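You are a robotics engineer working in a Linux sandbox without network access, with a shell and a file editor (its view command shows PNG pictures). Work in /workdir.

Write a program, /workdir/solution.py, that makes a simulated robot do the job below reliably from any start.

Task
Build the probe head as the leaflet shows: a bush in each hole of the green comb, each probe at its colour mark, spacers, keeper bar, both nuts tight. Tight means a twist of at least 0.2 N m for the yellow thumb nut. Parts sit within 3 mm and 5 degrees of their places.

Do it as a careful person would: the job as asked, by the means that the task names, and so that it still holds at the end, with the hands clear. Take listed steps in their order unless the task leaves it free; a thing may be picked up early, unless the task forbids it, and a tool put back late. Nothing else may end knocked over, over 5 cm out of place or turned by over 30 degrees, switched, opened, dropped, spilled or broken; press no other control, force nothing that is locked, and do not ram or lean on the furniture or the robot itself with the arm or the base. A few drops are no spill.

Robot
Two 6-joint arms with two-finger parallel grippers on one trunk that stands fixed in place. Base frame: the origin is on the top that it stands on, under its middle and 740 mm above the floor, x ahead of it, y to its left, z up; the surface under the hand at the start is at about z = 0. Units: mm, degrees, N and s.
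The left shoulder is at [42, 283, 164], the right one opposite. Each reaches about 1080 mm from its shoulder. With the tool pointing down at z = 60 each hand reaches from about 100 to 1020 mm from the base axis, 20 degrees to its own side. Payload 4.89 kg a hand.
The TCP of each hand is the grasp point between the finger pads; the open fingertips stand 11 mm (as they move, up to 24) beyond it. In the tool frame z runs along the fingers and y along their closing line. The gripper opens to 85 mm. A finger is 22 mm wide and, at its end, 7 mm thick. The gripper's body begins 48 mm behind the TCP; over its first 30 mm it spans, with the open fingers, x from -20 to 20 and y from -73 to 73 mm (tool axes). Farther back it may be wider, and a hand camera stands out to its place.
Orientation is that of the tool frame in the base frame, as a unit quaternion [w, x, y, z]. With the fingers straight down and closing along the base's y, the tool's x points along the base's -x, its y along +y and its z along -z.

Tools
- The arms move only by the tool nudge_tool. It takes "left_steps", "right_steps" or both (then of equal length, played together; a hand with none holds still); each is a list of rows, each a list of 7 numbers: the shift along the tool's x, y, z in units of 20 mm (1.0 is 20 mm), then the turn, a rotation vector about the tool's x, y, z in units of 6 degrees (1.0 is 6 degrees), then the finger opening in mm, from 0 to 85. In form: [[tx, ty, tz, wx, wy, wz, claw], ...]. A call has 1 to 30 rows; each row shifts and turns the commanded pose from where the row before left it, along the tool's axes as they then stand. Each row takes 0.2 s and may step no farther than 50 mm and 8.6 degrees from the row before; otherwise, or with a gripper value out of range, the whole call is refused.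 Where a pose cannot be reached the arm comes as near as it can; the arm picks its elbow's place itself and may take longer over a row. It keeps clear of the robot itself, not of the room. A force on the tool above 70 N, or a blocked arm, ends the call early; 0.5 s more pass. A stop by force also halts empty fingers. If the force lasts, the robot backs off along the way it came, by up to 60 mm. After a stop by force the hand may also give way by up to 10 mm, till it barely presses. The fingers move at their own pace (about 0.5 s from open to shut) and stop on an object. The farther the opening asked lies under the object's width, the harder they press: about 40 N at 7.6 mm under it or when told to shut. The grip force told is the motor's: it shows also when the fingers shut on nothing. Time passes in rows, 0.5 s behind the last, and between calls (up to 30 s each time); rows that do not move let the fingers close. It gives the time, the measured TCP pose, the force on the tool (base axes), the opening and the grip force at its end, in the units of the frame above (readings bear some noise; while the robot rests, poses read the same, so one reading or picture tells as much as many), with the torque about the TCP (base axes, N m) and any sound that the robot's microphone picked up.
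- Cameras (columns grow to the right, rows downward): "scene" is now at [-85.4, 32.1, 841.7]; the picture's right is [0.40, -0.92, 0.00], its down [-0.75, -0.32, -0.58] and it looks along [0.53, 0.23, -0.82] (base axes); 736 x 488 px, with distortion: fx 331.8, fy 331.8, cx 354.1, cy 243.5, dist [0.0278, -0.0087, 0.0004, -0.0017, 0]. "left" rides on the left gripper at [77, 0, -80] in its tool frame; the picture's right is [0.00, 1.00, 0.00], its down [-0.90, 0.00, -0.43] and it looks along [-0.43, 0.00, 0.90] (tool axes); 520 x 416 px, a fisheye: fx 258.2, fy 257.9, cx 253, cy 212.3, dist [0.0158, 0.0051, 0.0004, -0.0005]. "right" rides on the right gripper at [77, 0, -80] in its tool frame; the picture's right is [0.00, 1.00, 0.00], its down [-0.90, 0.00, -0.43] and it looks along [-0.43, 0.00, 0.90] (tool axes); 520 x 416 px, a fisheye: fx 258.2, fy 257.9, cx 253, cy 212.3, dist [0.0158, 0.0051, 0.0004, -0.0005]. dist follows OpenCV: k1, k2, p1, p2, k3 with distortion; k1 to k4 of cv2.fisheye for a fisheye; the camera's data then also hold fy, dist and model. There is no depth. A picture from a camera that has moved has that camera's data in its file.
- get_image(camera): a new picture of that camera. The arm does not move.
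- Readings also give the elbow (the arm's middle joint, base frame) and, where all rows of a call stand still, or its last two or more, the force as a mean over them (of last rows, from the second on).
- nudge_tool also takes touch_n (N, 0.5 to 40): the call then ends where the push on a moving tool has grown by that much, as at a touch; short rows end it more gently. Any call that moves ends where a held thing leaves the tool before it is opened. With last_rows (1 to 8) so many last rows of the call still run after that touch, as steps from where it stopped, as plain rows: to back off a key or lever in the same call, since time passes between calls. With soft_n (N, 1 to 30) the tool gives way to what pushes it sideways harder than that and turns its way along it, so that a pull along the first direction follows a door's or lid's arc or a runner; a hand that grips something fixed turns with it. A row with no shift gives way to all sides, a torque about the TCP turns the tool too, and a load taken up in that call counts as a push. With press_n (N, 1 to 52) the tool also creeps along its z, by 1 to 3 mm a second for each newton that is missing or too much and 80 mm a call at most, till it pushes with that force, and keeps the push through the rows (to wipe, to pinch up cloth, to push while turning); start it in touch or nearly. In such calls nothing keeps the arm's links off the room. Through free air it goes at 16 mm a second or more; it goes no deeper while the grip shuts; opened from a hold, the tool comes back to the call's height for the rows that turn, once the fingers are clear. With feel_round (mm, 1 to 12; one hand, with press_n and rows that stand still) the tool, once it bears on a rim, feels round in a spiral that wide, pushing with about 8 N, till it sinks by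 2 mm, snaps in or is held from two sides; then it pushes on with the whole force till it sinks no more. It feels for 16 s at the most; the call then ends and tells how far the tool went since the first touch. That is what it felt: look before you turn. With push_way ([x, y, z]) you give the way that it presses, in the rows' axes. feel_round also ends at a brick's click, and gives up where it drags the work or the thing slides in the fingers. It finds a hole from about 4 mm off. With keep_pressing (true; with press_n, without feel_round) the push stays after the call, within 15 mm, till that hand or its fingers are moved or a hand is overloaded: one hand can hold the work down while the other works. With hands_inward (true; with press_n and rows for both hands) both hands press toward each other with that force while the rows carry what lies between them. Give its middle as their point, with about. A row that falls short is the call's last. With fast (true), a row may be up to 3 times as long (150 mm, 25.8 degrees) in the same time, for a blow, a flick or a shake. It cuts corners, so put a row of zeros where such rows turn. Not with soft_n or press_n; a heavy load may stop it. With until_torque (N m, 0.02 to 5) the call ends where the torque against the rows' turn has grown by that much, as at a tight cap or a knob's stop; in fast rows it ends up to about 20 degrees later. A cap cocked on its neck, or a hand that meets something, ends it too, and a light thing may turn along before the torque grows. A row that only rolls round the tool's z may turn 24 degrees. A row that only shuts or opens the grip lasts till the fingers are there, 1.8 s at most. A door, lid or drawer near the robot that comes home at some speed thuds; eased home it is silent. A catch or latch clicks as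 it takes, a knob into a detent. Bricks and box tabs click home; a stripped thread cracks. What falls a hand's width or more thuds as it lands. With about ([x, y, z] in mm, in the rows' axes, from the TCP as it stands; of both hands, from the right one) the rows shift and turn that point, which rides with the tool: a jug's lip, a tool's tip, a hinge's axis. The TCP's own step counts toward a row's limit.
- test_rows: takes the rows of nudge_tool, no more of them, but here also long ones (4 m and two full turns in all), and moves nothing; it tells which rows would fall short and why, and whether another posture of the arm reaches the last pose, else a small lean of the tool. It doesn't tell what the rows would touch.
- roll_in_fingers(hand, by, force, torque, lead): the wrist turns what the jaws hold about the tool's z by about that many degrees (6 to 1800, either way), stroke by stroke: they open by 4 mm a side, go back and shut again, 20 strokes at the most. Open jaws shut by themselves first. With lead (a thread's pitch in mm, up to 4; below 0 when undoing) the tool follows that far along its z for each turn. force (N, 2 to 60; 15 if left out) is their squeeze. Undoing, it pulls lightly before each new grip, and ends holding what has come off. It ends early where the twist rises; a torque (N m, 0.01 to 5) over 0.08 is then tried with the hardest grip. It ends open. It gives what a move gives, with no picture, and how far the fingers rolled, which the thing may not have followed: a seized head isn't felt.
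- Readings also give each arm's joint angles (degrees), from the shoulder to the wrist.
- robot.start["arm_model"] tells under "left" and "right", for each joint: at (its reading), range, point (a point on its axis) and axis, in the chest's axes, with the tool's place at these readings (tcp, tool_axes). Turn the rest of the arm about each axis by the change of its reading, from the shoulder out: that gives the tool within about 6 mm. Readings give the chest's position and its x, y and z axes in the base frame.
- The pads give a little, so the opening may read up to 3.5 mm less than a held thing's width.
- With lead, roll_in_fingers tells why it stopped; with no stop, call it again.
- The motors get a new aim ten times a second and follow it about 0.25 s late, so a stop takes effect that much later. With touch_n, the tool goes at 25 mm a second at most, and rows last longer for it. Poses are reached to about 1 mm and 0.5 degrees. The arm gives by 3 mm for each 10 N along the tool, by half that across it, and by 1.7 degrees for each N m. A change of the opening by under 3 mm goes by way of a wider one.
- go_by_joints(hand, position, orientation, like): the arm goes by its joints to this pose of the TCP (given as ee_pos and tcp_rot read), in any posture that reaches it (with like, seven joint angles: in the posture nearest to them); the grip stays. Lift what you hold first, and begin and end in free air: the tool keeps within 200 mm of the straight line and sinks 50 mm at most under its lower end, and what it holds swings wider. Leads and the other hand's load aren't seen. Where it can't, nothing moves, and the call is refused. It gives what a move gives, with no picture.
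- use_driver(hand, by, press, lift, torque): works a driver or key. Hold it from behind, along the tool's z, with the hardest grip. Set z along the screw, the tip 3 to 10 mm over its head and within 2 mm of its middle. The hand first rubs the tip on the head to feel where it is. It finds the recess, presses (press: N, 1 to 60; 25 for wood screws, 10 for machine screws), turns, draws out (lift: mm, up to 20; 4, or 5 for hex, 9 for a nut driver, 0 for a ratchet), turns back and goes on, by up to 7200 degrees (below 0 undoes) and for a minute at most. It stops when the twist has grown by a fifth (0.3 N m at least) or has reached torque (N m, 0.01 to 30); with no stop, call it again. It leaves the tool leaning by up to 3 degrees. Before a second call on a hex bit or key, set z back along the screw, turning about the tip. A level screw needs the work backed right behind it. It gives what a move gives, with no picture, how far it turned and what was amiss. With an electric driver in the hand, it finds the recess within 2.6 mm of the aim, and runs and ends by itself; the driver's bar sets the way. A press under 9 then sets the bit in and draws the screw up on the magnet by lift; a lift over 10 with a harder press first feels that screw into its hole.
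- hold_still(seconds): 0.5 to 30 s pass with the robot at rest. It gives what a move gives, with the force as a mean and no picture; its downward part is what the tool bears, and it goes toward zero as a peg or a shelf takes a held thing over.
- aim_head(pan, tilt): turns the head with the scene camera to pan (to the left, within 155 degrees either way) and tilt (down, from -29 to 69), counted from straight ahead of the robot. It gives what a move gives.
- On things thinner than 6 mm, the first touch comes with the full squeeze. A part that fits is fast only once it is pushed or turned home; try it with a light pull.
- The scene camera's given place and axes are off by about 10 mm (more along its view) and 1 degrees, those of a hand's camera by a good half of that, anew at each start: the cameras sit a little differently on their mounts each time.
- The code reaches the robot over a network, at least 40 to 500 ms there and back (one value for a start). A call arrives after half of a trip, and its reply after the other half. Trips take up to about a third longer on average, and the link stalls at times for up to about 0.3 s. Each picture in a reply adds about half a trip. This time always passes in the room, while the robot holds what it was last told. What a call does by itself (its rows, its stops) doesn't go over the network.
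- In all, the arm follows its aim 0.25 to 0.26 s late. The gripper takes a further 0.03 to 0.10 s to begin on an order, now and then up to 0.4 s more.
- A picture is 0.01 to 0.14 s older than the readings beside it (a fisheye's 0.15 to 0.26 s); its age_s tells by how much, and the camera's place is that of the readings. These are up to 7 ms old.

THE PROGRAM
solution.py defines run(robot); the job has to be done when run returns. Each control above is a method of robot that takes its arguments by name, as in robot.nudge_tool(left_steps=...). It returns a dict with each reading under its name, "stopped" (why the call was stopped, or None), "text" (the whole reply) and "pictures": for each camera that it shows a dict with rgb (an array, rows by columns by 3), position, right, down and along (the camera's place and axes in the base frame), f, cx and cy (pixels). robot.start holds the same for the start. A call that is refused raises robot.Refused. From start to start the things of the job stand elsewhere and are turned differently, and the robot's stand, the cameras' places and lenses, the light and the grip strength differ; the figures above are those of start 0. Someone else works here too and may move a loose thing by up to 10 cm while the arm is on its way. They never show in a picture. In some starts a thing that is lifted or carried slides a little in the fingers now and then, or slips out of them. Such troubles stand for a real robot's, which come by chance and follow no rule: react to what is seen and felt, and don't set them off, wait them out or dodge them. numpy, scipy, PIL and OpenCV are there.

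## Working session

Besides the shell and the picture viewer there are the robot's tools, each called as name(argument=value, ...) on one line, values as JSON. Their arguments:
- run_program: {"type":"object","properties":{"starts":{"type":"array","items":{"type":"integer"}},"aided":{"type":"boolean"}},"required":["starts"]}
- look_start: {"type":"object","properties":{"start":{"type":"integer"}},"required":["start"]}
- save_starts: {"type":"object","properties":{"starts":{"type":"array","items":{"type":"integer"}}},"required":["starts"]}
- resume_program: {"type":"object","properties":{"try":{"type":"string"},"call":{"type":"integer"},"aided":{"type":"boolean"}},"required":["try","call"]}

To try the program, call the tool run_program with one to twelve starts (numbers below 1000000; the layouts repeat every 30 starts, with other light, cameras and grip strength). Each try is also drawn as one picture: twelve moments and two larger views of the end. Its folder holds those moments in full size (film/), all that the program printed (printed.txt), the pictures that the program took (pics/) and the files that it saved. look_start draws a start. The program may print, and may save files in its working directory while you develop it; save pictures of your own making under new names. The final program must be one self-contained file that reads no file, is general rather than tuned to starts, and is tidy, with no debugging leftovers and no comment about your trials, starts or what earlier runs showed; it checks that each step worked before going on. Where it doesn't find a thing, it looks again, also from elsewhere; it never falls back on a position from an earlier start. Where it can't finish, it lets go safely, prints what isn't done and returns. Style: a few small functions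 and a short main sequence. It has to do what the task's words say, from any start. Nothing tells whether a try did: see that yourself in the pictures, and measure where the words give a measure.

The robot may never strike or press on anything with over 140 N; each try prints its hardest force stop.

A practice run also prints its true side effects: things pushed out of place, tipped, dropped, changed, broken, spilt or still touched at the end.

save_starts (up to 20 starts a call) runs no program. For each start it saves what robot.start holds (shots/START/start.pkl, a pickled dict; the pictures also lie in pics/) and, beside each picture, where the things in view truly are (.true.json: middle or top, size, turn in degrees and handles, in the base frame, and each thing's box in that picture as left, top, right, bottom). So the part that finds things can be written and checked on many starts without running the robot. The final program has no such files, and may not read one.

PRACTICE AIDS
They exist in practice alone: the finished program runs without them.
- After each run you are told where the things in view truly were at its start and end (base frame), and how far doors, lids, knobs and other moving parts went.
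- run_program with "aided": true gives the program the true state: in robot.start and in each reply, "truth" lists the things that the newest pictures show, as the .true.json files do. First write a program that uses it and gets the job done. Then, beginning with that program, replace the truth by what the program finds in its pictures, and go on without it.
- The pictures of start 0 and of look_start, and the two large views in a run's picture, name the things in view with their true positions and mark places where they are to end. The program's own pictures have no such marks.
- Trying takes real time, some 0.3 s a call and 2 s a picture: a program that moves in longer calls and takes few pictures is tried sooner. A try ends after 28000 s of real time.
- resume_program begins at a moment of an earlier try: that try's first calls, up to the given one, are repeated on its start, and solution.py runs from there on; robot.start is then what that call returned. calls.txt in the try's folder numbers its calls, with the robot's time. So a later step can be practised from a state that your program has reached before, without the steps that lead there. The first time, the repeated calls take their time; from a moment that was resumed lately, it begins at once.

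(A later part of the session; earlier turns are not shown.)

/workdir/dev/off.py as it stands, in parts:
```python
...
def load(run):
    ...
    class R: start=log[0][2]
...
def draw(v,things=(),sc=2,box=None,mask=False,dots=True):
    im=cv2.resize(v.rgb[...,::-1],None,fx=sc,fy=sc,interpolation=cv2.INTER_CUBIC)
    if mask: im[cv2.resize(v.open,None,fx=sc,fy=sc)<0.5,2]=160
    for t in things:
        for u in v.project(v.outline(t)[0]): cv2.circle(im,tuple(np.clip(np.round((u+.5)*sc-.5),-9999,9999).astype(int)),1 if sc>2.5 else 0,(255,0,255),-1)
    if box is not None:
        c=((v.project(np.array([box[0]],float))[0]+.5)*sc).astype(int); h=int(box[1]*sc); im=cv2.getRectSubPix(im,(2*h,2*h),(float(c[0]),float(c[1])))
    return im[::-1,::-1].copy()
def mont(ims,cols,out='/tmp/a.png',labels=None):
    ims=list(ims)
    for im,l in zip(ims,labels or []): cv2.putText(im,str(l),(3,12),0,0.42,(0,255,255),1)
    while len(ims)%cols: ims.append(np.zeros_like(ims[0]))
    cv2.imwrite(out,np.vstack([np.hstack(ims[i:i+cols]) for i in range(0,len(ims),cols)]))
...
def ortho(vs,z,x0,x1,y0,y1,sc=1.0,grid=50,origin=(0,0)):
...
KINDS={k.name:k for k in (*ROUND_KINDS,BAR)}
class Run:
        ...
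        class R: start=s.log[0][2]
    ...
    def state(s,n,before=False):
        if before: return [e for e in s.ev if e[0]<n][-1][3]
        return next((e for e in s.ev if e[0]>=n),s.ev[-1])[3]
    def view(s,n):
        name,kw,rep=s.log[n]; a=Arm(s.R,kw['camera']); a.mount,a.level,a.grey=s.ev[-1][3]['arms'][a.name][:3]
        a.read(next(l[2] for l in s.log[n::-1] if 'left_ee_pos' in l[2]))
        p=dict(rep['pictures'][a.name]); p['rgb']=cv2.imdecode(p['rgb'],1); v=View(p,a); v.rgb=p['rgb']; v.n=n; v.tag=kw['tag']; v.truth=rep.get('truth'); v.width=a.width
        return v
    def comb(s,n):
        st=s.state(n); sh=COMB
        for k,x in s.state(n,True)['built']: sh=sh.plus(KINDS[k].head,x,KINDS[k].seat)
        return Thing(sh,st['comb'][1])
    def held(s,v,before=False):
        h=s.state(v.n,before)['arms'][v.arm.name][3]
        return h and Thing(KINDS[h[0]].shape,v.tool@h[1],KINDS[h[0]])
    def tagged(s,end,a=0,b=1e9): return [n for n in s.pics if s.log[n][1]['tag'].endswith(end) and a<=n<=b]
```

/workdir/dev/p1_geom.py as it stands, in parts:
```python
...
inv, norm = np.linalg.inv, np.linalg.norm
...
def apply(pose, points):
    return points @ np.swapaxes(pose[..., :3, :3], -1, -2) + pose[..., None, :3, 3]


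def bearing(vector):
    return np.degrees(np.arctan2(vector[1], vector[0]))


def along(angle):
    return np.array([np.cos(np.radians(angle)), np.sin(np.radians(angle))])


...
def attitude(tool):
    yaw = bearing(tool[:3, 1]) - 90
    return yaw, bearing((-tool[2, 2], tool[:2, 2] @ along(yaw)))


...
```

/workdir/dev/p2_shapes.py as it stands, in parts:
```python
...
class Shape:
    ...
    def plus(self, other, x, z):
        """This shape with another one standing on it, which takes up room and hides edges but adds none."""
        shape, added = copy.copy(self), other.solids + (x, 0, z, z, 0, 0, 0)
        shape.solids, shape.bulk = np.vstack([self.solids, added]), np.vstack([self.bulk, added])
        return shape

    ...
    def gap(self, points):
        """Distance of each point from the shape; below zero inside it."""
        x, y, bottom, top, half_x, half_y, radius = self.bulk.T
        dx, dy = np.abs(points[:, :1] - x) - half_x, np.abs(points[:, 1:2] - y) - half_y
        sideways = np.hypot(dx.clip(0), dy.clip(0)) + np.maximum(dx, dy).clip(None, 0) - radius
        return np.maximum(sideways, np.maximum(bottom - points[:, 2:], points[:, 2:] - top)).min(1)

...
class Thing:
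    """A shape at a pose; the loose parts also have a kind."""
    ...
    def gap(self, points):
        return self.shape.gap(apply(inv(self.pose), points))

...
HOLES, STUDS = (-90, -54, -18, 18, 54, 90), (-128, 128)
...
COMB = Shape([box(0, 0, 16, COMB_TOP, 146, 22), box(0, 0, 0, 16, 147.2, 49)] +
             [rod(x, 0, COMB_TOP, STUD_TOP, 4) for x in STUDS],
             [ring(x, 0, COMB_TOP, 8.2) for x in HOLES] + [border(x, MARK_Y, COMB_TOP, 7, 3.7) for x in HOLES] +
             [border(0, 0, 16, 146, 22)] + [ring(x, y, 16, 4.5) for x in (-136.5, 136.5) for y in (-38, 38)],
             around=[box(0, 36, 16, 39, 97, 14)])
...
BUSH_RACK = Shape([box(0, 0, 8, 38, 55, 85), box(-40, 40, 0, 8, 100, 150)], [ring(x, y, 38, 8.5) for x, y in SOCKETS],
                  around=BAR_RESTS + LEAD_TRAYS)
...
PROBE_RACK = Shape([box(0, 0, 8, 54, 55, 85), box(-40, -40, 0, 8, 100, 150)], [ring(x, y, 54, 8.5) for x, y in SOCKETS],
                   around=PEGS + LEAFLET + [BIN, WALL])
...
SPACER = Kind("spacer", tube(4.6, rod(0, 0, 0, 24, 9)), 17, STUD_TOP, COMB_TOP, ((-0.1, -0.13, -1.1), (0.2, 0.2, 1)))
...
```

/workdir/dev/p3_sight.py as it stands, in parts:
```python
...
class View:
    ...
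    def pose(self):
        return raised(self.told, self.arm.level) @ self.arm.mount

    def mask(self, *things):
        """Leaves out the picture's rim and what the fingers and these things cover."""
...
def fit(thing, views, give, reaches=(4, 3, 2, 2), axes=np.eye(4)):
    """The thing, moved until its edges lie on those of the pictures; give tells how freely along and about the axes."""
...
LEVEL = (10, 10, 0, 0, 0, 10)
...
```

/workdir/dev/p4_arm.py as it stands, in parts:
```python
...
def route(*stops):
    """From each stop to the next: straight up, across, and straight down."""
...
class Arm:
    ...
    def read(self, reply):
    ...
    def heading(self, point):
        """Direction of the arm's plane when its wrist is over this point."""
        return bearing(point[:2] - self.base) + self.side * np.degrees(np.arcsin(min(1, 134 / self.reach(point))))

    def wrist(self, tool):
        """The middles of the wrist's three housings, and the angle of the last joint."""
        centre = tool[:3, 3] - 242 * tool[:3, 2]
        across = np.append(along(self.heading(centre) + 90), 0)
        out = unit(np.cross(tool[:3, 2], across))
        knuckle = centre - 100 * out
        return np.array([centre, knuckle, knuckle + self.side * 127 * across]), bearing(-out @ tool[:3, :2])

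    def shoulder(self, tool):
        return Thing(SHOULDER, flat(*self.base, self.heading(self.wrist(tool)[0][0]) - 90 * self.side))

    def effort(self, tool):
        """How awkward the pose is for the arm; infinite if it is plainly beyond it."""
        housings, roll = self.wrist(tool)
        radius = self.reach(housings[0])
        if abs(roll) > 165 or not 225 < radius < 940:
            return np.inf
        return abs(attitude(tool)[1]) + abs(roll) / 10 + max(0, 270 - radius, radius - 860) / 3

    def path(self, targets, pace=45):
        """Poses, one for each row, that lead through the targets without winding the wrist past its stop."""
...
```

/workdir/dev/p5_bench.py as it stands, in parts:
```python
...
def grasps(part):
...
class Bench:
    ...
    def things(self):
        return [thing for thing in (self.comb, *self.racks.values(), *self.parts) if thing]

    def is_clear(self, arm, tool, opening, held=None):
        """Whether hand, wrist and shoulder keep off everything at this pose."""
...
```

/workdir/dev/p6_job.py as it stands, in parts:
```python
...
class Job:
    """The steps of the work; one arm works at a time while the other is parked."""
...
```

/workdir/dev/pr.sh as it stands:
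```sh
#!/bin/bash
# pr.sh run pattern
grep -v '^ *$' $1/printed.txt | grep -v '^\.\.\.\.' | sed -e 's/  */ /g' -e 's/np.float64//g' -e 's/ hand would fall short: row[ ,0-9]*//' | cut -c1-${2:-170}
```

View /workdir/runs/009_start0/film.png

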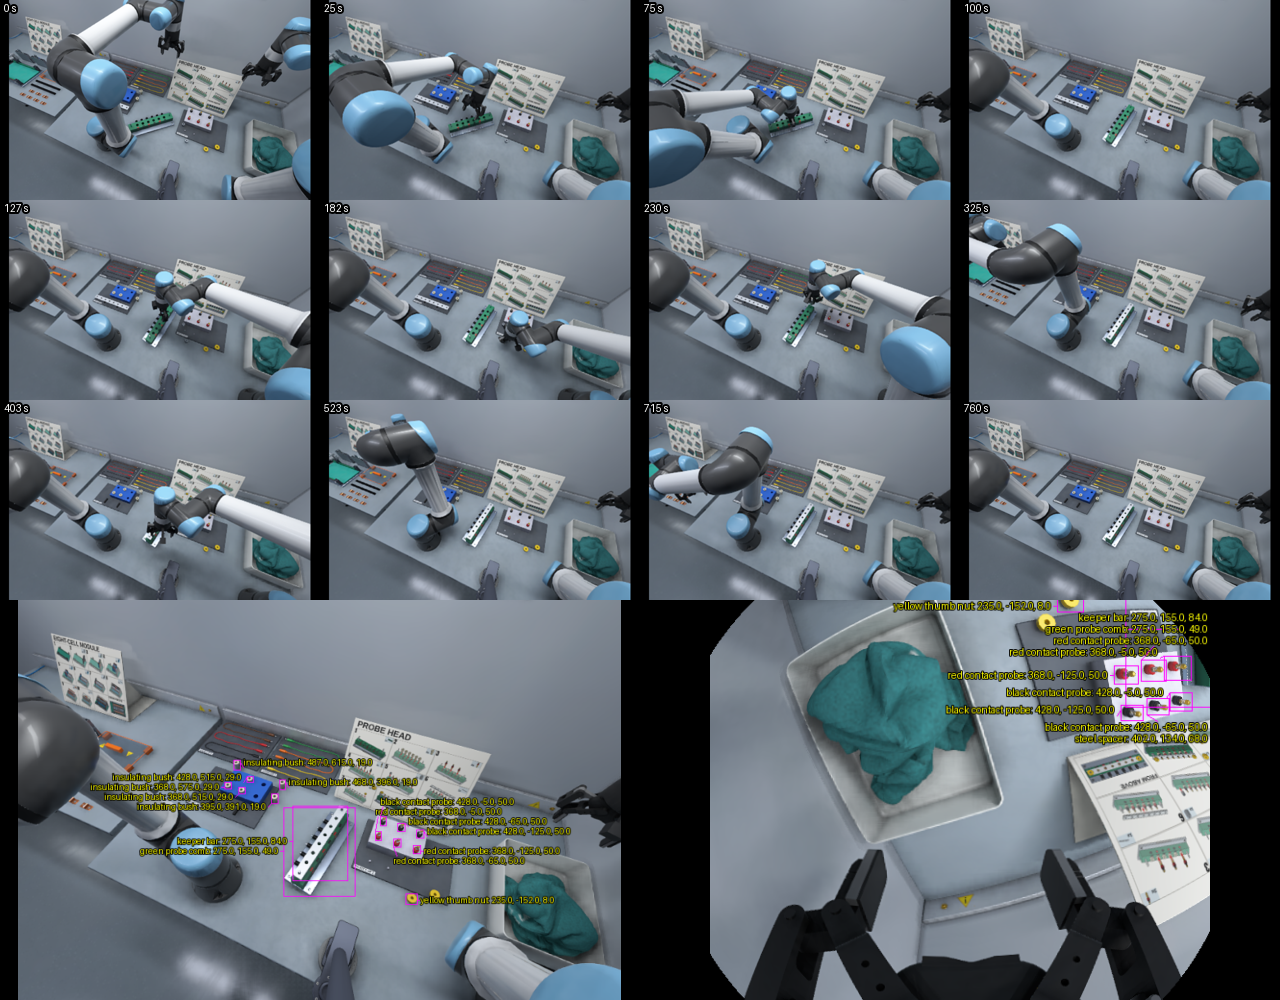

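```bash
cd /workdir; export OMP_NUM_THREADS=1; cat > /tmp/q.py <<'E'
exec(open('/workdir/dev/off.py').read())
np.set_printoptions(precision=0)
r=Run('009_start0')
for n in [*range(217,226),*range(264,274),*range(322,330),*range(434,453)]:
    name,kw,rep=r.log[n]
    if name=='get_image': continue
    known = ('time', 'left_', 'right_', 'chest', 'head pan', 'left joints', 'right joints')
    more = ' | '.join(l for l in rep['text'].split('\n') if not l.startswith(known))
    if name=='test_rows': print(n,'test',kw['tag'][-12:],more[:150]); continue
    print(n,kw['tag'][-12:],[k for k in kw if 'steps' in k][0][0],np.array(rep['right_ee_pos']),np.array(rep['right_joint angles']),np.array(rep['right_elbow']),more[:230])
ims=[]
for n in (210,213):
    n=next(m for m in r.pics if m>=n); v=r.view(n); h=r.held(v,True); c=r.comb(n)
    c=fit(c,[v.mask(h)],LEVEL); print(c.score)
    ims.append(draw(v,[c],1.8,mask=True))
mont(ims,2)
E
python /tmp/q.py
```

```text
217 add/put_down r [ 269. -210.   42.] [ 18. -13.   0. 152. 139.  90.   3.] [ -36. -443.  579.] 
218 add/put_down r [ 269. -210.   37.] [ 18. -12.   0. 152. 140.  90.   3.] [ -25. -445.  578.] stopped in row 7 (right hand): the force on the tool changed by as much as was asked; the commanded pose now lies on the row's line, as far along as the tool got
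219 add/put_down r [ 269. -210.   37.] [ 18. -12.   0. 152. 140.  90.   3.] [ -25. -445.  578.] 
220 add/put_down r [ 268. -211.   66.] [ 18. -18.   0. 150. 132.  90.   3.] [ -67. -456.  569.] 
221 test add/survey right hand would fall short: row 18 (row 18: joint 3 at its end (1 is at the shoulder); short by 12.0 mm and 1.0 degrees; no clear posture reaches the
222 test add/survey every row is in reach
223 add/survey r [ 268. -211.  188.] [ 18. -31.   0. 136. 105.  90.   3.] [-149. -479.  529.] 
224 add/survey r [450. 336. 194.] [ 52.  50.   0.  41.  95.  84. 125.] [ 256. -158.  436.] 
264 add/survey r [ 482. -285.  194.] [ -2.  -4.   0. 115. 107.  85.  40.] [  33. -415.  589.] 
266 test add/survey every row is in reach
267 add/survey r [ 312. -281.  197.] [ -3. -30.   0. 132.  97.  86.  35.] [-152. -405.  534.] 
269 test add/survey every row is in reach
270 add/survey r [ 155. -214.  198.] [ 28. -41.   0. 136.  88.  89.   7.] [-192. -545.  482.] the right forearm leant on something, up to 71 N | hardest press of base, trunk or arm so far: 53 N | stops so far: 1 | stopped in row 12 (right hand): the arm was blocked (forearm on something outside); the commanded pose is now 
271 test add/use/park every row is in reach
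272 add/use/park r [ 420. -399.  312.] [-18. -22.   0. 112.  91.  90.   0.] [ -84. -365.  559.] the right forearm leant on something, up to 46 N | hardest press of base, trunk or arm so far: 53 N | stops so far: 1
273 test add/survey every row is in reach
323 test add/use/park every row is in reach
324 add/use/park l [ 420. -399.  312.] [-18. -22.   0. 112.  91.  90.   0.] [ -84. -365.  559.] hardest press of base, trunk or arm so far: 53 N | stops so far: 1
325 add/use/park l [ 420. -399.  312.] [-18. -22.   0. 112.  91.  90.   0.] [ -84. -365.  559.] hardest press of base, trunk or arm so far: 53 N | stops so far: 1
326 test add/survey right hand would fall short: row 27 (row 27: joint 3 at its end (1 is at the shoulder); short by 31.0 mm and 5.0 degrees; another posture of the arm r
327 test add/survey right hand would fall short: row 23, 24, 25, 26, 27, 28, 29, 30 (row 23: joint 3 at its end (1 is at the shoulder); short by 18.0 mm and 3.0 degrees; 
328 test add/survey every row is in reach
329 add/survey r [406. 396. 264.] [  65.   52.    0.   36.  105.  116. -126.] [ 189. -115.  427.] hardest press of base, trunk or arm so far: 53 N | stops so far: 1
434 test add/survey right hand would fall short: row 16 (row 16: joint 3 at its end (1 is at the shoulder); short by 35.0 mm and 1.0 degrees; no clear posture reaches the
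435 test add/survey every row is in reach
436 add/survey r [ 156. -213.  199.] [ 28. -41.   0. 136.  88.  89.   7.] [-191. -543.  482.] the right forearm leant on something, up to 56 N | hardest press of base, trunk or arm so far: 96 N | stops so far: 4 | stopped in row 3 (right hand): the arm was blocked; the commanded pose is now the measured one
437 test add/use/park every row is in reach
438 add/use/park r [ 156. -214.  229.] [ 28. -42.   0. 132.  84.  89.   7.] [-195. -547.  480.] the right forearm leant on something, up to 57 N | hardest press of base, trunk or arm so far: 96 N | stops so far: 5 | stopped in row 3 (right hand): the arm was blocked (forearm on something outside); the commanded pose is now t
439 test add/survey right hand would fall short: row 16 (row 16: joint 3 at its end (1 is at the shoulder); short by 26.0 mm and 2.0 degrees; no clear posture reaches the
440 test add/survey every row is in reach
441 add/survey r [ 159. -211.  230.] [ 28. -41.   0. 132.  84.  89.   8.] [-188. -550.  485.] the right forearm leant on something, up to 49 N | hardest press of base, trunk or arm so far: 96 N | stops so far: 6 | stopped in row 3 (right hand): the arm was blocked; the commanded pose is now the measured one
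442 test add/survey right hand would fall short: row 17 (row 17: joint 3 at its end (1 is at the shoulder); short by 45.0 mm and 3.0 degrees; no clear posture reaches the
443 test add/survey right hand would fall short: row 16, 17 (row 16: joint 3 at its end (1 is at the shoulder); short by 33.0 mm and 5.0 degrees; no clear posture reaches
444 test add/survey right hand would fall short: row 15, 16 (row 15: joint 3 at its end (1 is at the shoulder); short by 11.0 mm and 1.0 degrees; no clear posture reaches
445 test add/survey right hand would fall short: row 16, 17 (row 16: joint 3 at its end (1 is at the shoulder); short by 36.0 mm and 2.0 degrees; no clear posture reaches
446 test add/survey right hand would fall short: row 15, 16 (row 15: joint 3 at its end (1 is at the shoulder); short by 5.0 mm and 0.0 degrees; no clear posture reaches 
447 test add/survey every row is in reach
448 add/survey r [ 164. -204.  231.] [ 29. -40.   0. 131.  86.  89.  10.] [-180. -547.  492.] the right forearm leant on something, up to 54 N | hardest press of base, trunk or arm so far: 96 N | stops so far: 7 | stopped in row 3 (right hand): the arm was blocked; the commanded pose is now the measured one
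449 test add/survey every row is in reach
450 add/survey r [ 166. -202.  232.] [ 29. -39.   0. 131.  86.  89.  10.] [-177. -545.  491.] the right forearm leant on something, up to 81 N | hardest press of base, trunk or arm so far: 96 N | stops so far: 8 | stopped in row 3 (right hand): the arm was blocked (forearm on something outside); the commanded pose is now t
451 test add/use/park every row is in reach
452 add/use/park r [ 416. -401.  309.] [-19. -22.   0. 113.  91.  90.   0.] [ -88. -359.  558.] hardest press of base, trunk or arm so far: 96 N | stops so far: 8
0.41205533378340437
0.4156455557942406
```

View /tmp/a.png

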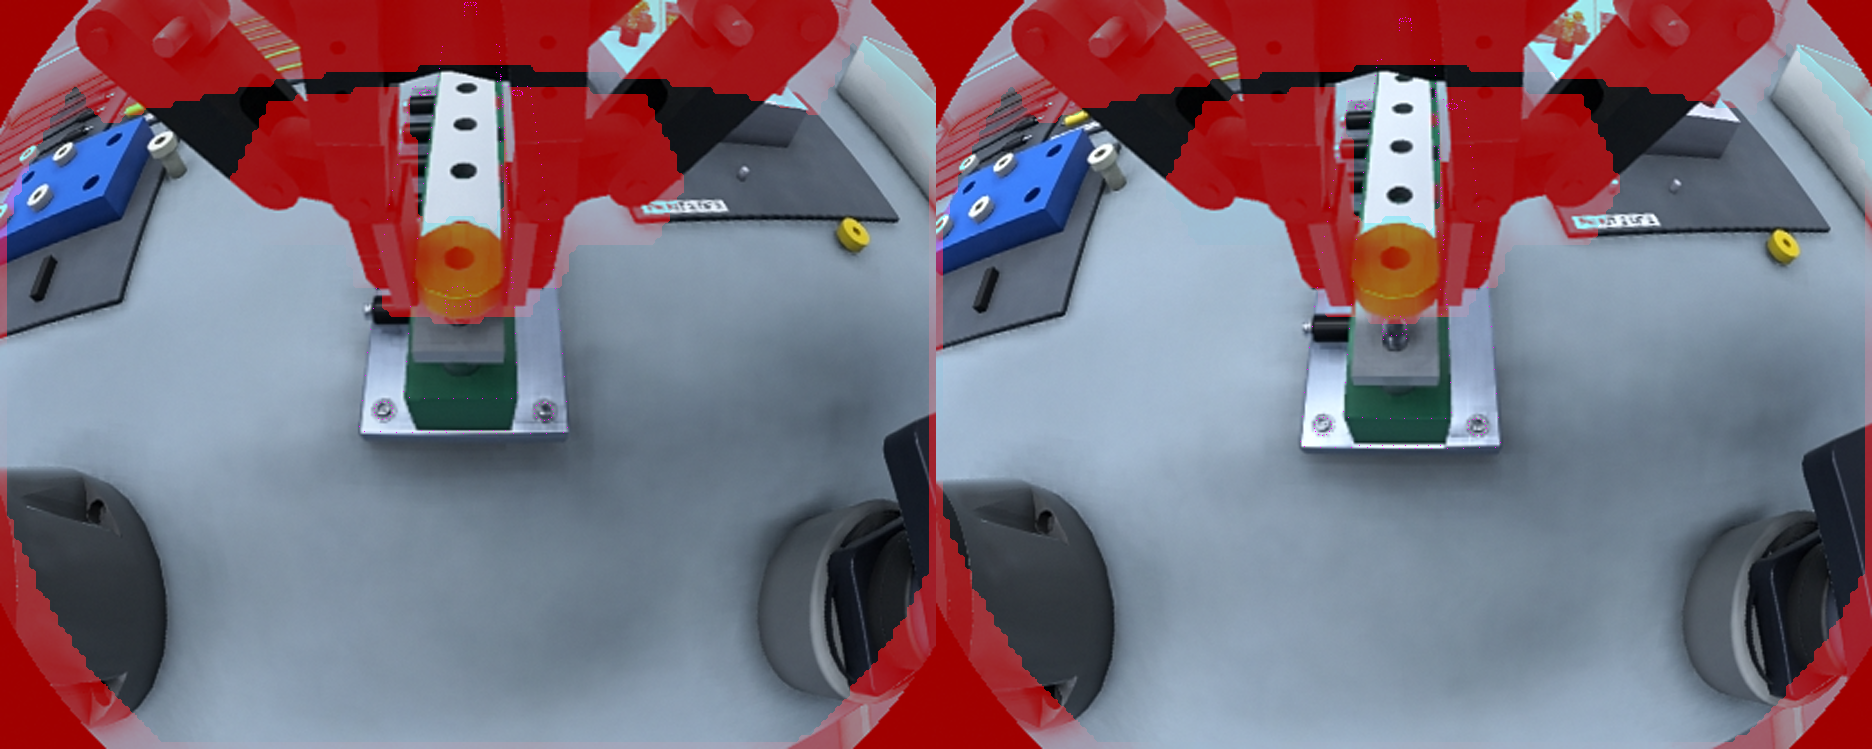

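```bash
cd /workdir; export OMP_NUM_THREADS=1; dev/pr.sh runs/009_start6 330 | grep -v "\['survey'\] nudge" | grep -v look_ | head -60 | cut -c1-260; cat > /tmp/q.py <<'E'
exec(open('/workdir/dev/off.py').read())
import json
for s in range(20):
    d=[t for f in glob.glob(f'/workdir/shots/{s}/pics/*.true.json') for t in json.load(open(f))]
    p=np.array([t['centre'] for t in d if 'contact' in t['name']]); print(s,p.min(0)[:2],p.max(0)[:2],end=' | ')
r=Run('009_start0'); vs=[r.view(n) for n in r.tagged('survey',60,98)]
r2=Run('009_start6'); vs2=[r2.view(n) for n in r2.pics if r2.log[n][1]['camera']=='right'][6:18]
mont([ortho(vs,0,-150,650,-850,150,0.8),ortho(vs2,0,-150,650,-850,150,0.8)],2)
E
python /tmp/q.py
```

```text
#21 30s overview ('left', '[134.6 130.4 0. ] t0 s0.73', -9, '[ 308.9 -164.1 0. ] t0 s0.66') (9 cpu)
#38 51s survey bu66(267,354) sp44(92,-94) (11 cpu)
#39 51s carry_comb ('[134.4 130.3 64. ] yaw -9 p 0.0', '[224.4 130.3 64. ] yaw -9 p 0.0')
 #43 69s ['carry_comb'] nudge z 61.1 [-1.9 5.7 3.2] 
 #44 71s ['carry_comb'] nudge z 77.9 [ 0.2 0.4 -21.2] 
 #45 74s ['carry_comb'] nudge z 77.1 [ 0.1 0. -21.8] 
 #46 76s ['carry_comb'] nudge z 61.1 [ 0.2 0. -20.4] 
#49 79s carry_comb ('[222. 129.7 -0. ] t0 s0.69', -9) 
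#49 79s add =========== spacer -128
#100 148s survey bu66(267,354) nu80(239,-326) nuT3_75(168,-250) sp63(187,-193) sp57(92,-93) re43(267,-225) re42(267,-105) bl41(327,-104) bl41(327,-225) re41(267,-165) bl40(327,-165) (12 cpu)
Trying again: the right hand cannot get at the spacer.
#106 168s survey bu66(267,354) nu80(239,-326) nuT3_75(168,-250) re43(267,-225) re42(267,-105) bl41(327,-104) bl41(327,-225) re41(267,-165) bl40(327,-165) sp59(186,-191) spT92_42(227,-80) (6 cpu)
#107 168s pick ('right', 'spacer [ 186.4 -191.6 6.9] t0 s0.60', '[ 186.4 -191.6 40.9] yaw 29 p 0.0')
#115 186s pick ('held [ 0.2 0. 33.5] r [0. 0.2 0. ] s0.00', 16.6) 
#122 192s aim ('[ 95.1 150.9 137.5] yaw -9 p 0.2', '[221.5 131.2 0. ] t0 s0.55') 
 #123 195s ['insert'] nudge z 130.7 [-0.3 -0.5 0.4] stopped in row 8 (right hand): TOUCH
 #124 196s ['insert'] nudge z 121.8 [0.3 0.2 0.2] stopped in row 4 (right hand): TOUCH
#127 199s height_over_seat 0.8 
#127 199s add =========== spacer 128
Trying again: the spacer is not where it was seen.
#190 255s survey bu66(267,354) nu80(239,-326) nuT3_75(168,-250) re43(267,-225) re42(267,-105) bl41(327,-104) bl41(327,-225) re41(267,-165) bl40(327,-165) bu71(267,415) bu66(267,475) sp58(92,-93) (15 cpu)
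Trying again: the right hand cannot get at the spacer.
#202 292s survey bu66(267,354) nu80(239,-326) nuT3_75(168,-250) re43(267,-225) re42(267,-105) bl41(327,-104) bl41(327,-225) re41(267,-165) bl40(327,-165) bu71(267,415) bu66(267,475) sp54(92,-91) spT95_41(225,-67) spT93_38(80,81) spT94_32(229,-87) spT80_32(165,
Trying again: the right hand cannot get at the spacer.
#230 346s survey ke85(197,454) nu80(239,-326) nuT3_75(168,-250) re43(267,-225) re42(267,-105) bl41(327,-104) bl41(327,-225) re41(267,-165) bl40(327,-165) sp54(92,-91) spT95_41(225,-67) spT93_38(80,81) spT94_32(229,-87) spT80_32(165,-68) bu75(267,353) bu73(267,
#269 397s survey ke85(197,454) nu80(239,-326) nuT3_75(168,-250) re43(267,-225) re42(267,-105) bl41(327,-104) bl41(327,-225) re41(267,-165) bl40(327,-165) bu75(267,353) bu73(267,414) bu69(267,473) bu63(386,324) bu59(373,511) bu57(367,371) sp45(92,-94) spT91_35(
Trying again: the left hand cannot get at the spacer.
#334 486s survey ke85(197,454) nu80(239,-326) nuT3_75(168,-250) re43(267,-225) re42(267,-105) bl41(327,-104) bl41(327,-225) re41(267,-165) bl40(327,-165) bu75(267,353) bu73(267,414) bu69(267,473) bu63(386,324) bu59(373,511) bu57(367,371) sp56(92,-93) (26 cpu)
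Trying again: the right hand cannot get at the spacer.
#346 528s survey ke85(197,454) nu80(239,-326) nuT3_75(168,-250) re43(267,-225) re42(267,-105) bl41(327,-104) bl41(327,-225) re41(267,-165) bl40(327,-165) bu75(267,353) bu73(267,414) bu69(267,473) bu63(386,324) bu59(373,511) bu57(367,371) sp55(91,-91) spT96_42(
Trying again: the right hand cannot get at the spacer.
#358 555s survey ke85(197,454) nu80(239,-326) nuT3_75(168,-250) re43(267,-225) re42(267,-105) bl41(327,-104) bl41(327,-225) re41(267,-165) bl40(327,-165) bu75(267,353) bu73(267,414) bu69(267,473) bu63(386,324) bu59(373,511) bu57(367,371) sp56(91,-91) spT89_35(
Trying again: the right hand cannot get at the spacer.
#409 630s survey ke85(197,454) nu80(239,-326) nuT3_75(168,-250) re43(267,-225) re42(267,-105) bl41(327,-104) bl41(327,-225) re41(267,-165) bl40(327,-165) bu75(267,353) bu73(267,414) bu69(267,473) bu63(386,324) bu59(373,511) bu57(367,371) spT71_34(164,-120) sp5
Trying again: the left hand cannot get at the spacer.
#461 705s survey ke85(197,454) nu80(239,-326) nuT3_75(168,-250) re43(267,-225) re42(267,-105) bl41(327,-104) bl41(327,-225) re41(267,-165) bl40(327,-165) bu75(267,353) bu73(267,414) bu69(267,473) bu63(386,324) bu59(373,511) bu57(367,371) sp58(92,-93) (26 cpu)
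Trying again: the right hand cannot get at the spacer.
#473 748s survey ke85(197,454) nu80(239,-326) nuT3_75(168,-250) re43(267,-225) re42(267,-105) bl41(327,-104) bl41(327,-225) re41(267,-165) bl40(327,-165) bu75(267,353) bu73(267,414) bu69(267,473) bu63(386,324) bu59(373,511) bu57(367,371) sp57(91,-93) spT93_35(
Trying again: the right hand cannot get at the spacer.
#479 765s survey ke85(197,454) nu80(239,-326) nuT3_75(168,-250) re43(267,-225) re42(267,-105) bl41(327,-104) bl41(327,-225) re41(267,-165) bl40(327,-165) bu75(267,353) bu73(267,414) bu69(267,473) bu63(386,324) bu59(373,511) bu57(367,371) (10 cpu)
Trying again: no spacer is in sight.
#525 830s survey ke85(197,454) nu80(239,-326) nuT3_75(168,-250) re43(267,-225) re42(267,-105) bl41(327,-104) bl41(327,-225) re41(267,-165) bl40(327,-165) bu75(267,353) bu73(267,414) bu69(267,473) bu63(386,324) bu59(373,511) bu57(367,371) spT2_52(92,-94) (16 cp
Trying again: the left hand cannot get at the spacer.
Not done: the spacer could not be fitted.
#528 861s cpu 290Traceback (most recent call last):
  File "/tmp/q.py", line 5, in <module>
    p=np.array([t['centre'] for t in d if 'contact' in t['name']]); print(s,p.min(0)[:2],p.max(0)[:2],end=' | ')
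                                                       ~^^^^^^^^
TypeError: string indices must be integers, not 'str'
```

View /tmp/a.png

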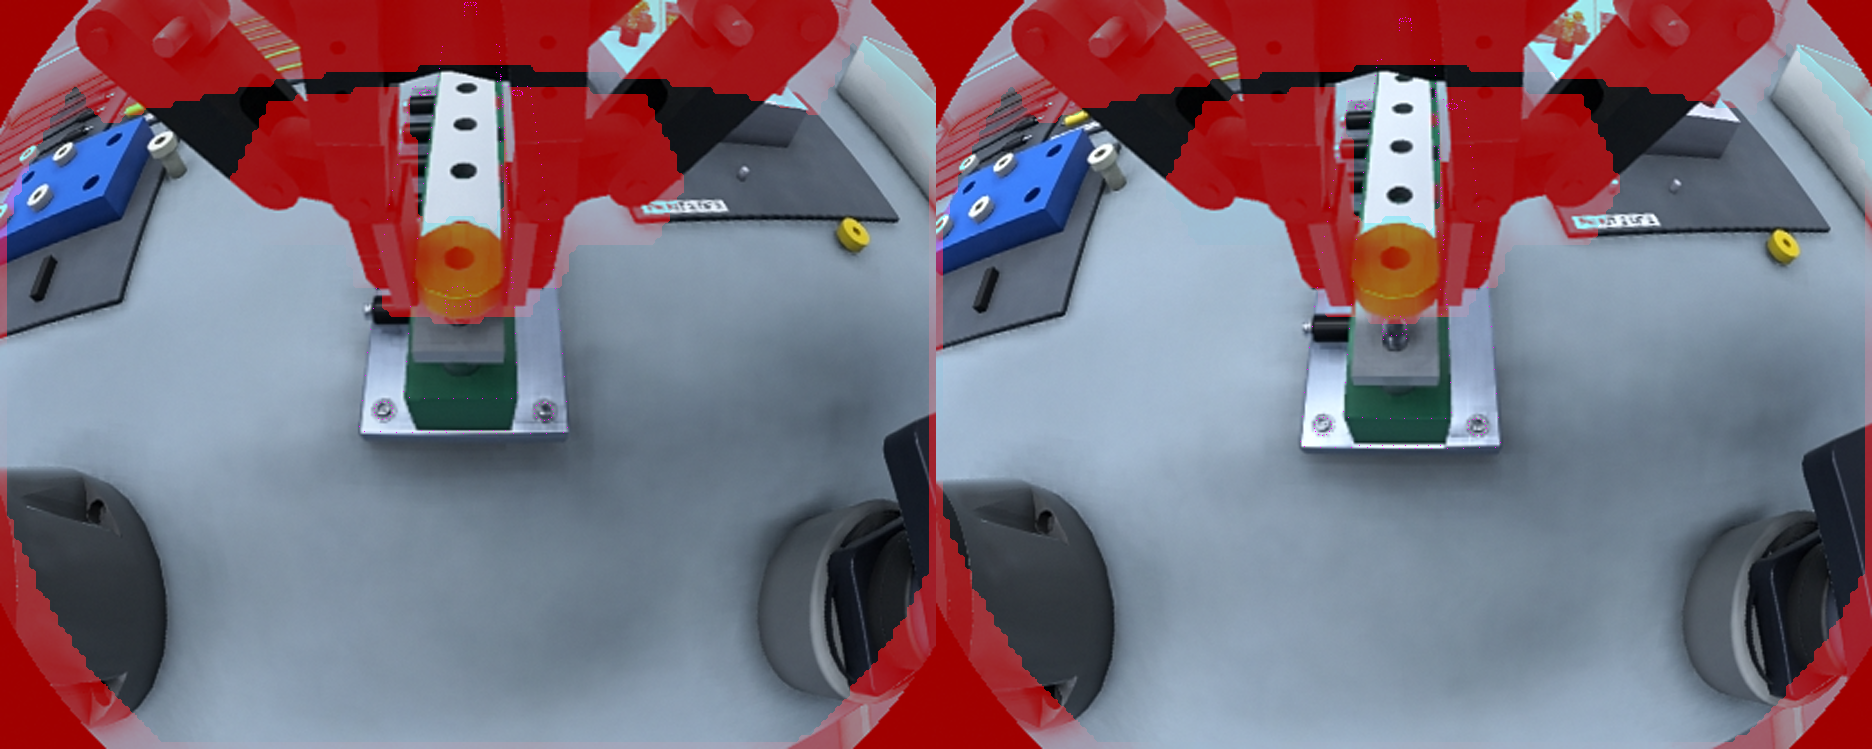

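```bash
cd /workdir; export OMP_NUM_THREADS=1; cat >> dev/off.py <<'E'
def shots(s):
    out={}
    for f in glob.glob(f'/workdir/shots/{s}/pics/*.true.json'):
        import json; d=json.load(open(f))
        for t in (d if isinstance(d,list) else d.get('things',d)): out[t['name'],tuple(t['centre'])]=t
    return list(out.values())
class Mock:
    Refused=RuntimeError
    def __init__(s,start): s.start=start; s.tests=0
    def test_rows(s,**k): s.tests+=1; return {'text':'ok'}
def rebuild(r,n,before=True):
    st=r.state(n,before) if isinstance(n,int) else n; job=Job(Mock(r.R.start)); b=job.bench; sh=COMB
    for k,x in st['built']: sh=sh.plus(KINDS[k].head,x,KINDS[k].seat); job.built.append((KINDS[k],x))
    b.comb=Thing(sh,st['comb'][1]); b.racks={(PROBE_RACK if k=='probe' else BUSH_RACK):Thing(PROBE_RACK if k=='probe' else BUSH_RACK,v[1]) for k,v in st['racks'].items()}
    b.parts=[Thing(KINDS[k].shape,p,KINDS[k],sc) for k,p,sc in st['parts']]
    rep=next(l[2] for l in r.log[n::-1] if 'left_ee_pos' in l[2])
    for a in (job.left,job.right):
        a.mount,a.level,a.grey,h,a.opening,a.parked=st['arms'][a.name]; a.read(rep); a.held=h and Thing(KINDS[h[0]].shape,h[1],KINDS[h[0]])
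    job.arm=getattr(job,st['arm']); return job
E
cat > /tmp/q.py <<'E'
exec(open('/workdir/dev/off.py').read())
for s in range(20):
    p=np.array([t['centre'] for t in shots(s) if 'contact' in t['name']]); print(s,p.mean(0)[:2],end=' | ')
r=Run('009_start0'); vs=[r.view(n) for n in r.tagged('survey',60,98)]
r2=Run('009_start6'); vs2=[r2.view(n) for n in r2.pics if r2.log[n][1]['camera']=='right'][6:18]
mont([ortho(vs,0,-150,650,-850,150,0.8),ortho(vs2,0,-150,650,-850,150,0.8)],2)
job=rebuild(r2,101); b=job.bench; a=job.right
print(); print(a.pose[:3,3],attitude(a.pose),b.is_clear(a,a.pose,85))
for part in b.parts:
    if part.kind is SPACER:
        g=sorted(grasps(part),key=lambda g:a.effort(g.tool))[0]
        ps=a.path(route(a.pose,g.tool))
        print(part.middle,b.is_clear(a,g.tool,31),''.join('.X'[not b.is_clear(a,p,85)] for p in ps))
        for p in ps:
            if not b.is_clear(a,p,85): print(p[:3,3],[round(t.gap(a.wrist(p)[0]).min()) for t in b.things[:3]],a.shoulder(p).gap(apply(b.comb.pose,np.array([(x,0,160) for x in STUDS]))))
E
python /tmp/q.py
```

```text
0 [398. -65.] | 1 [ 348. -165.] | 2 [398. -65.] | 3 [ 398. -115.] | 4 [ 398. -165.] | 5 [398. -65.] | 6 [ 298. -165.] | 7 [ 398. -165.] | 8 [ 398. -115.] | 9 [398. -65.] | 10 [ 398. -165.] | 11 [398. -65.] | 12 [ 398. -165.] | 13 [398. -65.] | 14 [398. -65.] | 15 [398. -15.] | 16 [398. -15.] | 17 [398. -65.] | 18 [ 398. -165.] | 19 [ 398. -115.] | 
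[ 481.8  -422.    196.81] (np.float64(-19.157238617298944), np.float64(-6.99537577871411)) True
[ 187.45 -193.29   20.48] True ..X..............
[ 465.38 -382.63  196.81] [432, 137, 415] [328.75 359.54]
[ 92.15 -93.76  12.74] True ..XX.................
[ 473.71 -381.1   196.81] [433, 127, 415] [329.14 359.47]
[ 461.73 -341.81  196.81] [418, 141, 415] [334.27 360.79]
```

View /tmp/a.png

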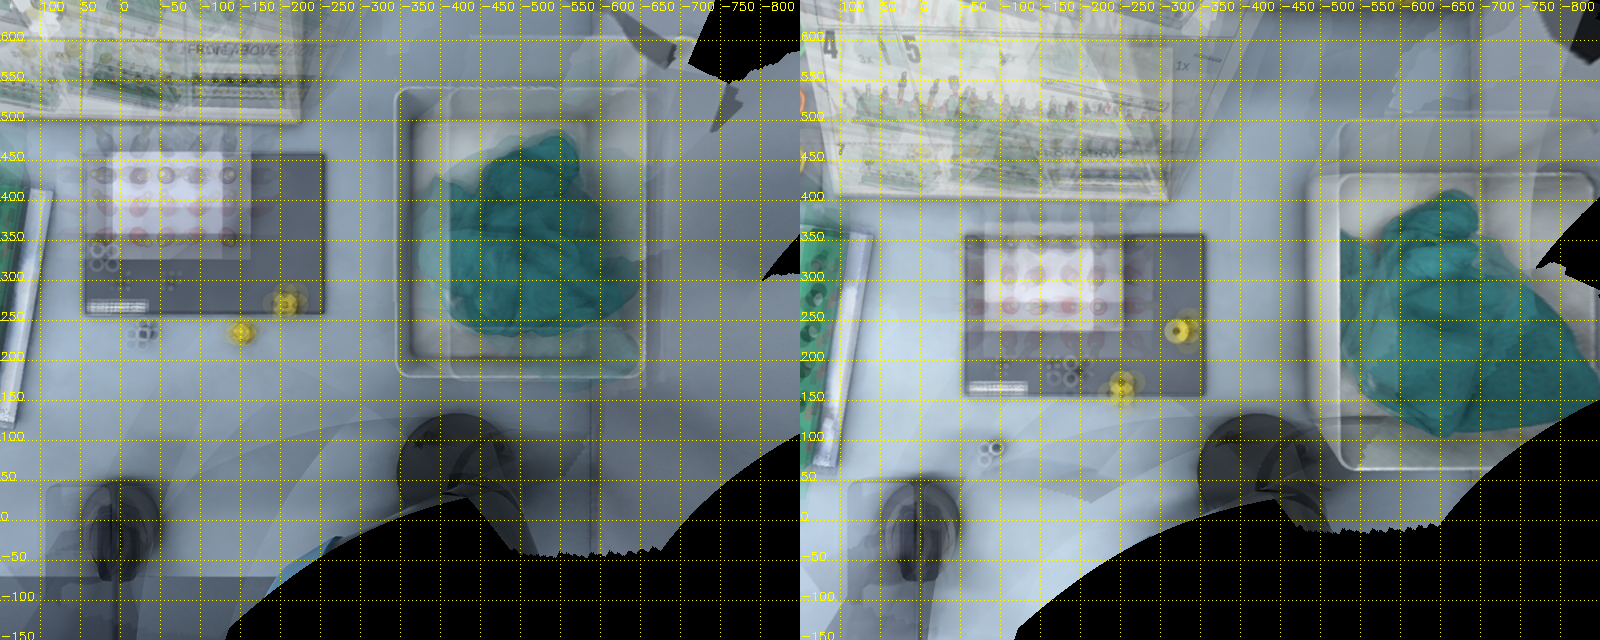

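```bash
cd /workdir; export OMP_NUM_THREADS=1; cat > /tmp/q.py <<'E'
exec(open('/workdir/dev/off.py').read())
np.set_printoptions(precision=0)
rel={}
for s in range(20):
    T=shots(s); o=np.array([398 if s not in(1,6) else 348 if s==1 else 298,np.mean([t['centre'][1] for t in T if 'contact' in t['name']]),0])
    for t in T: rel.setdefault(t['name'],[]).append(np.array(t['centre'])-o)
for k,v in rel.items(): print(k,len(v),np.min(v,0),np.max(v,0))
def elbow(a,tool):
    knuckle=a.wrist(tool)[0][1]; centre=a.wrist(tool)[0][0]; out=along(a.heading(centre))
    span=np.array([(knuckle[:2]-a.base)@out,knuckle[2]-164]); d=norm(span)
    lift=bearing(span)+np.degrees(np.arccos(np.clip((425**2+d*d-392**2)/(850*d),-1,1)))
    x,z=425*along(lift); return np.array([*(a.base+x*out),164+z])
r=Run('009_start0'); job=rebuild(r,200); E=[]
for name,kw,rep in r.log:
    if name=='nudge_tool':
        a=job.left if 'left_steps' in kw else job.right; a.held=None; a.read(rep); E.append(elbow(a,a.pose)-rep[a.name+'_elbow'])
print(np.percentile(np.abs(E),[50,90,100],axis=0))
E
python /tmp/q.py
```

```text
green probe comb 20 [-200.  220.   49.] [-69. 362.  49.]
insulating bush 120 [-55. 371.  10.] [ 95. 703.  29.]
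red contact probe 60 [-30. -60.  50.] [-30.  60.  50.]
black contact probe 60 [ 30. -60.  50.] [30. 60. 50.]
keeper bar 20 [-108.  611.   22.] [-100.  624.   22.]
steel spacer 40 [-292.  -39.    8.] [-67. 123.  20.]
[[ 4.  5.  1.]
 [ 8.  8.  2.]
 [11. 10.  4.]]
```

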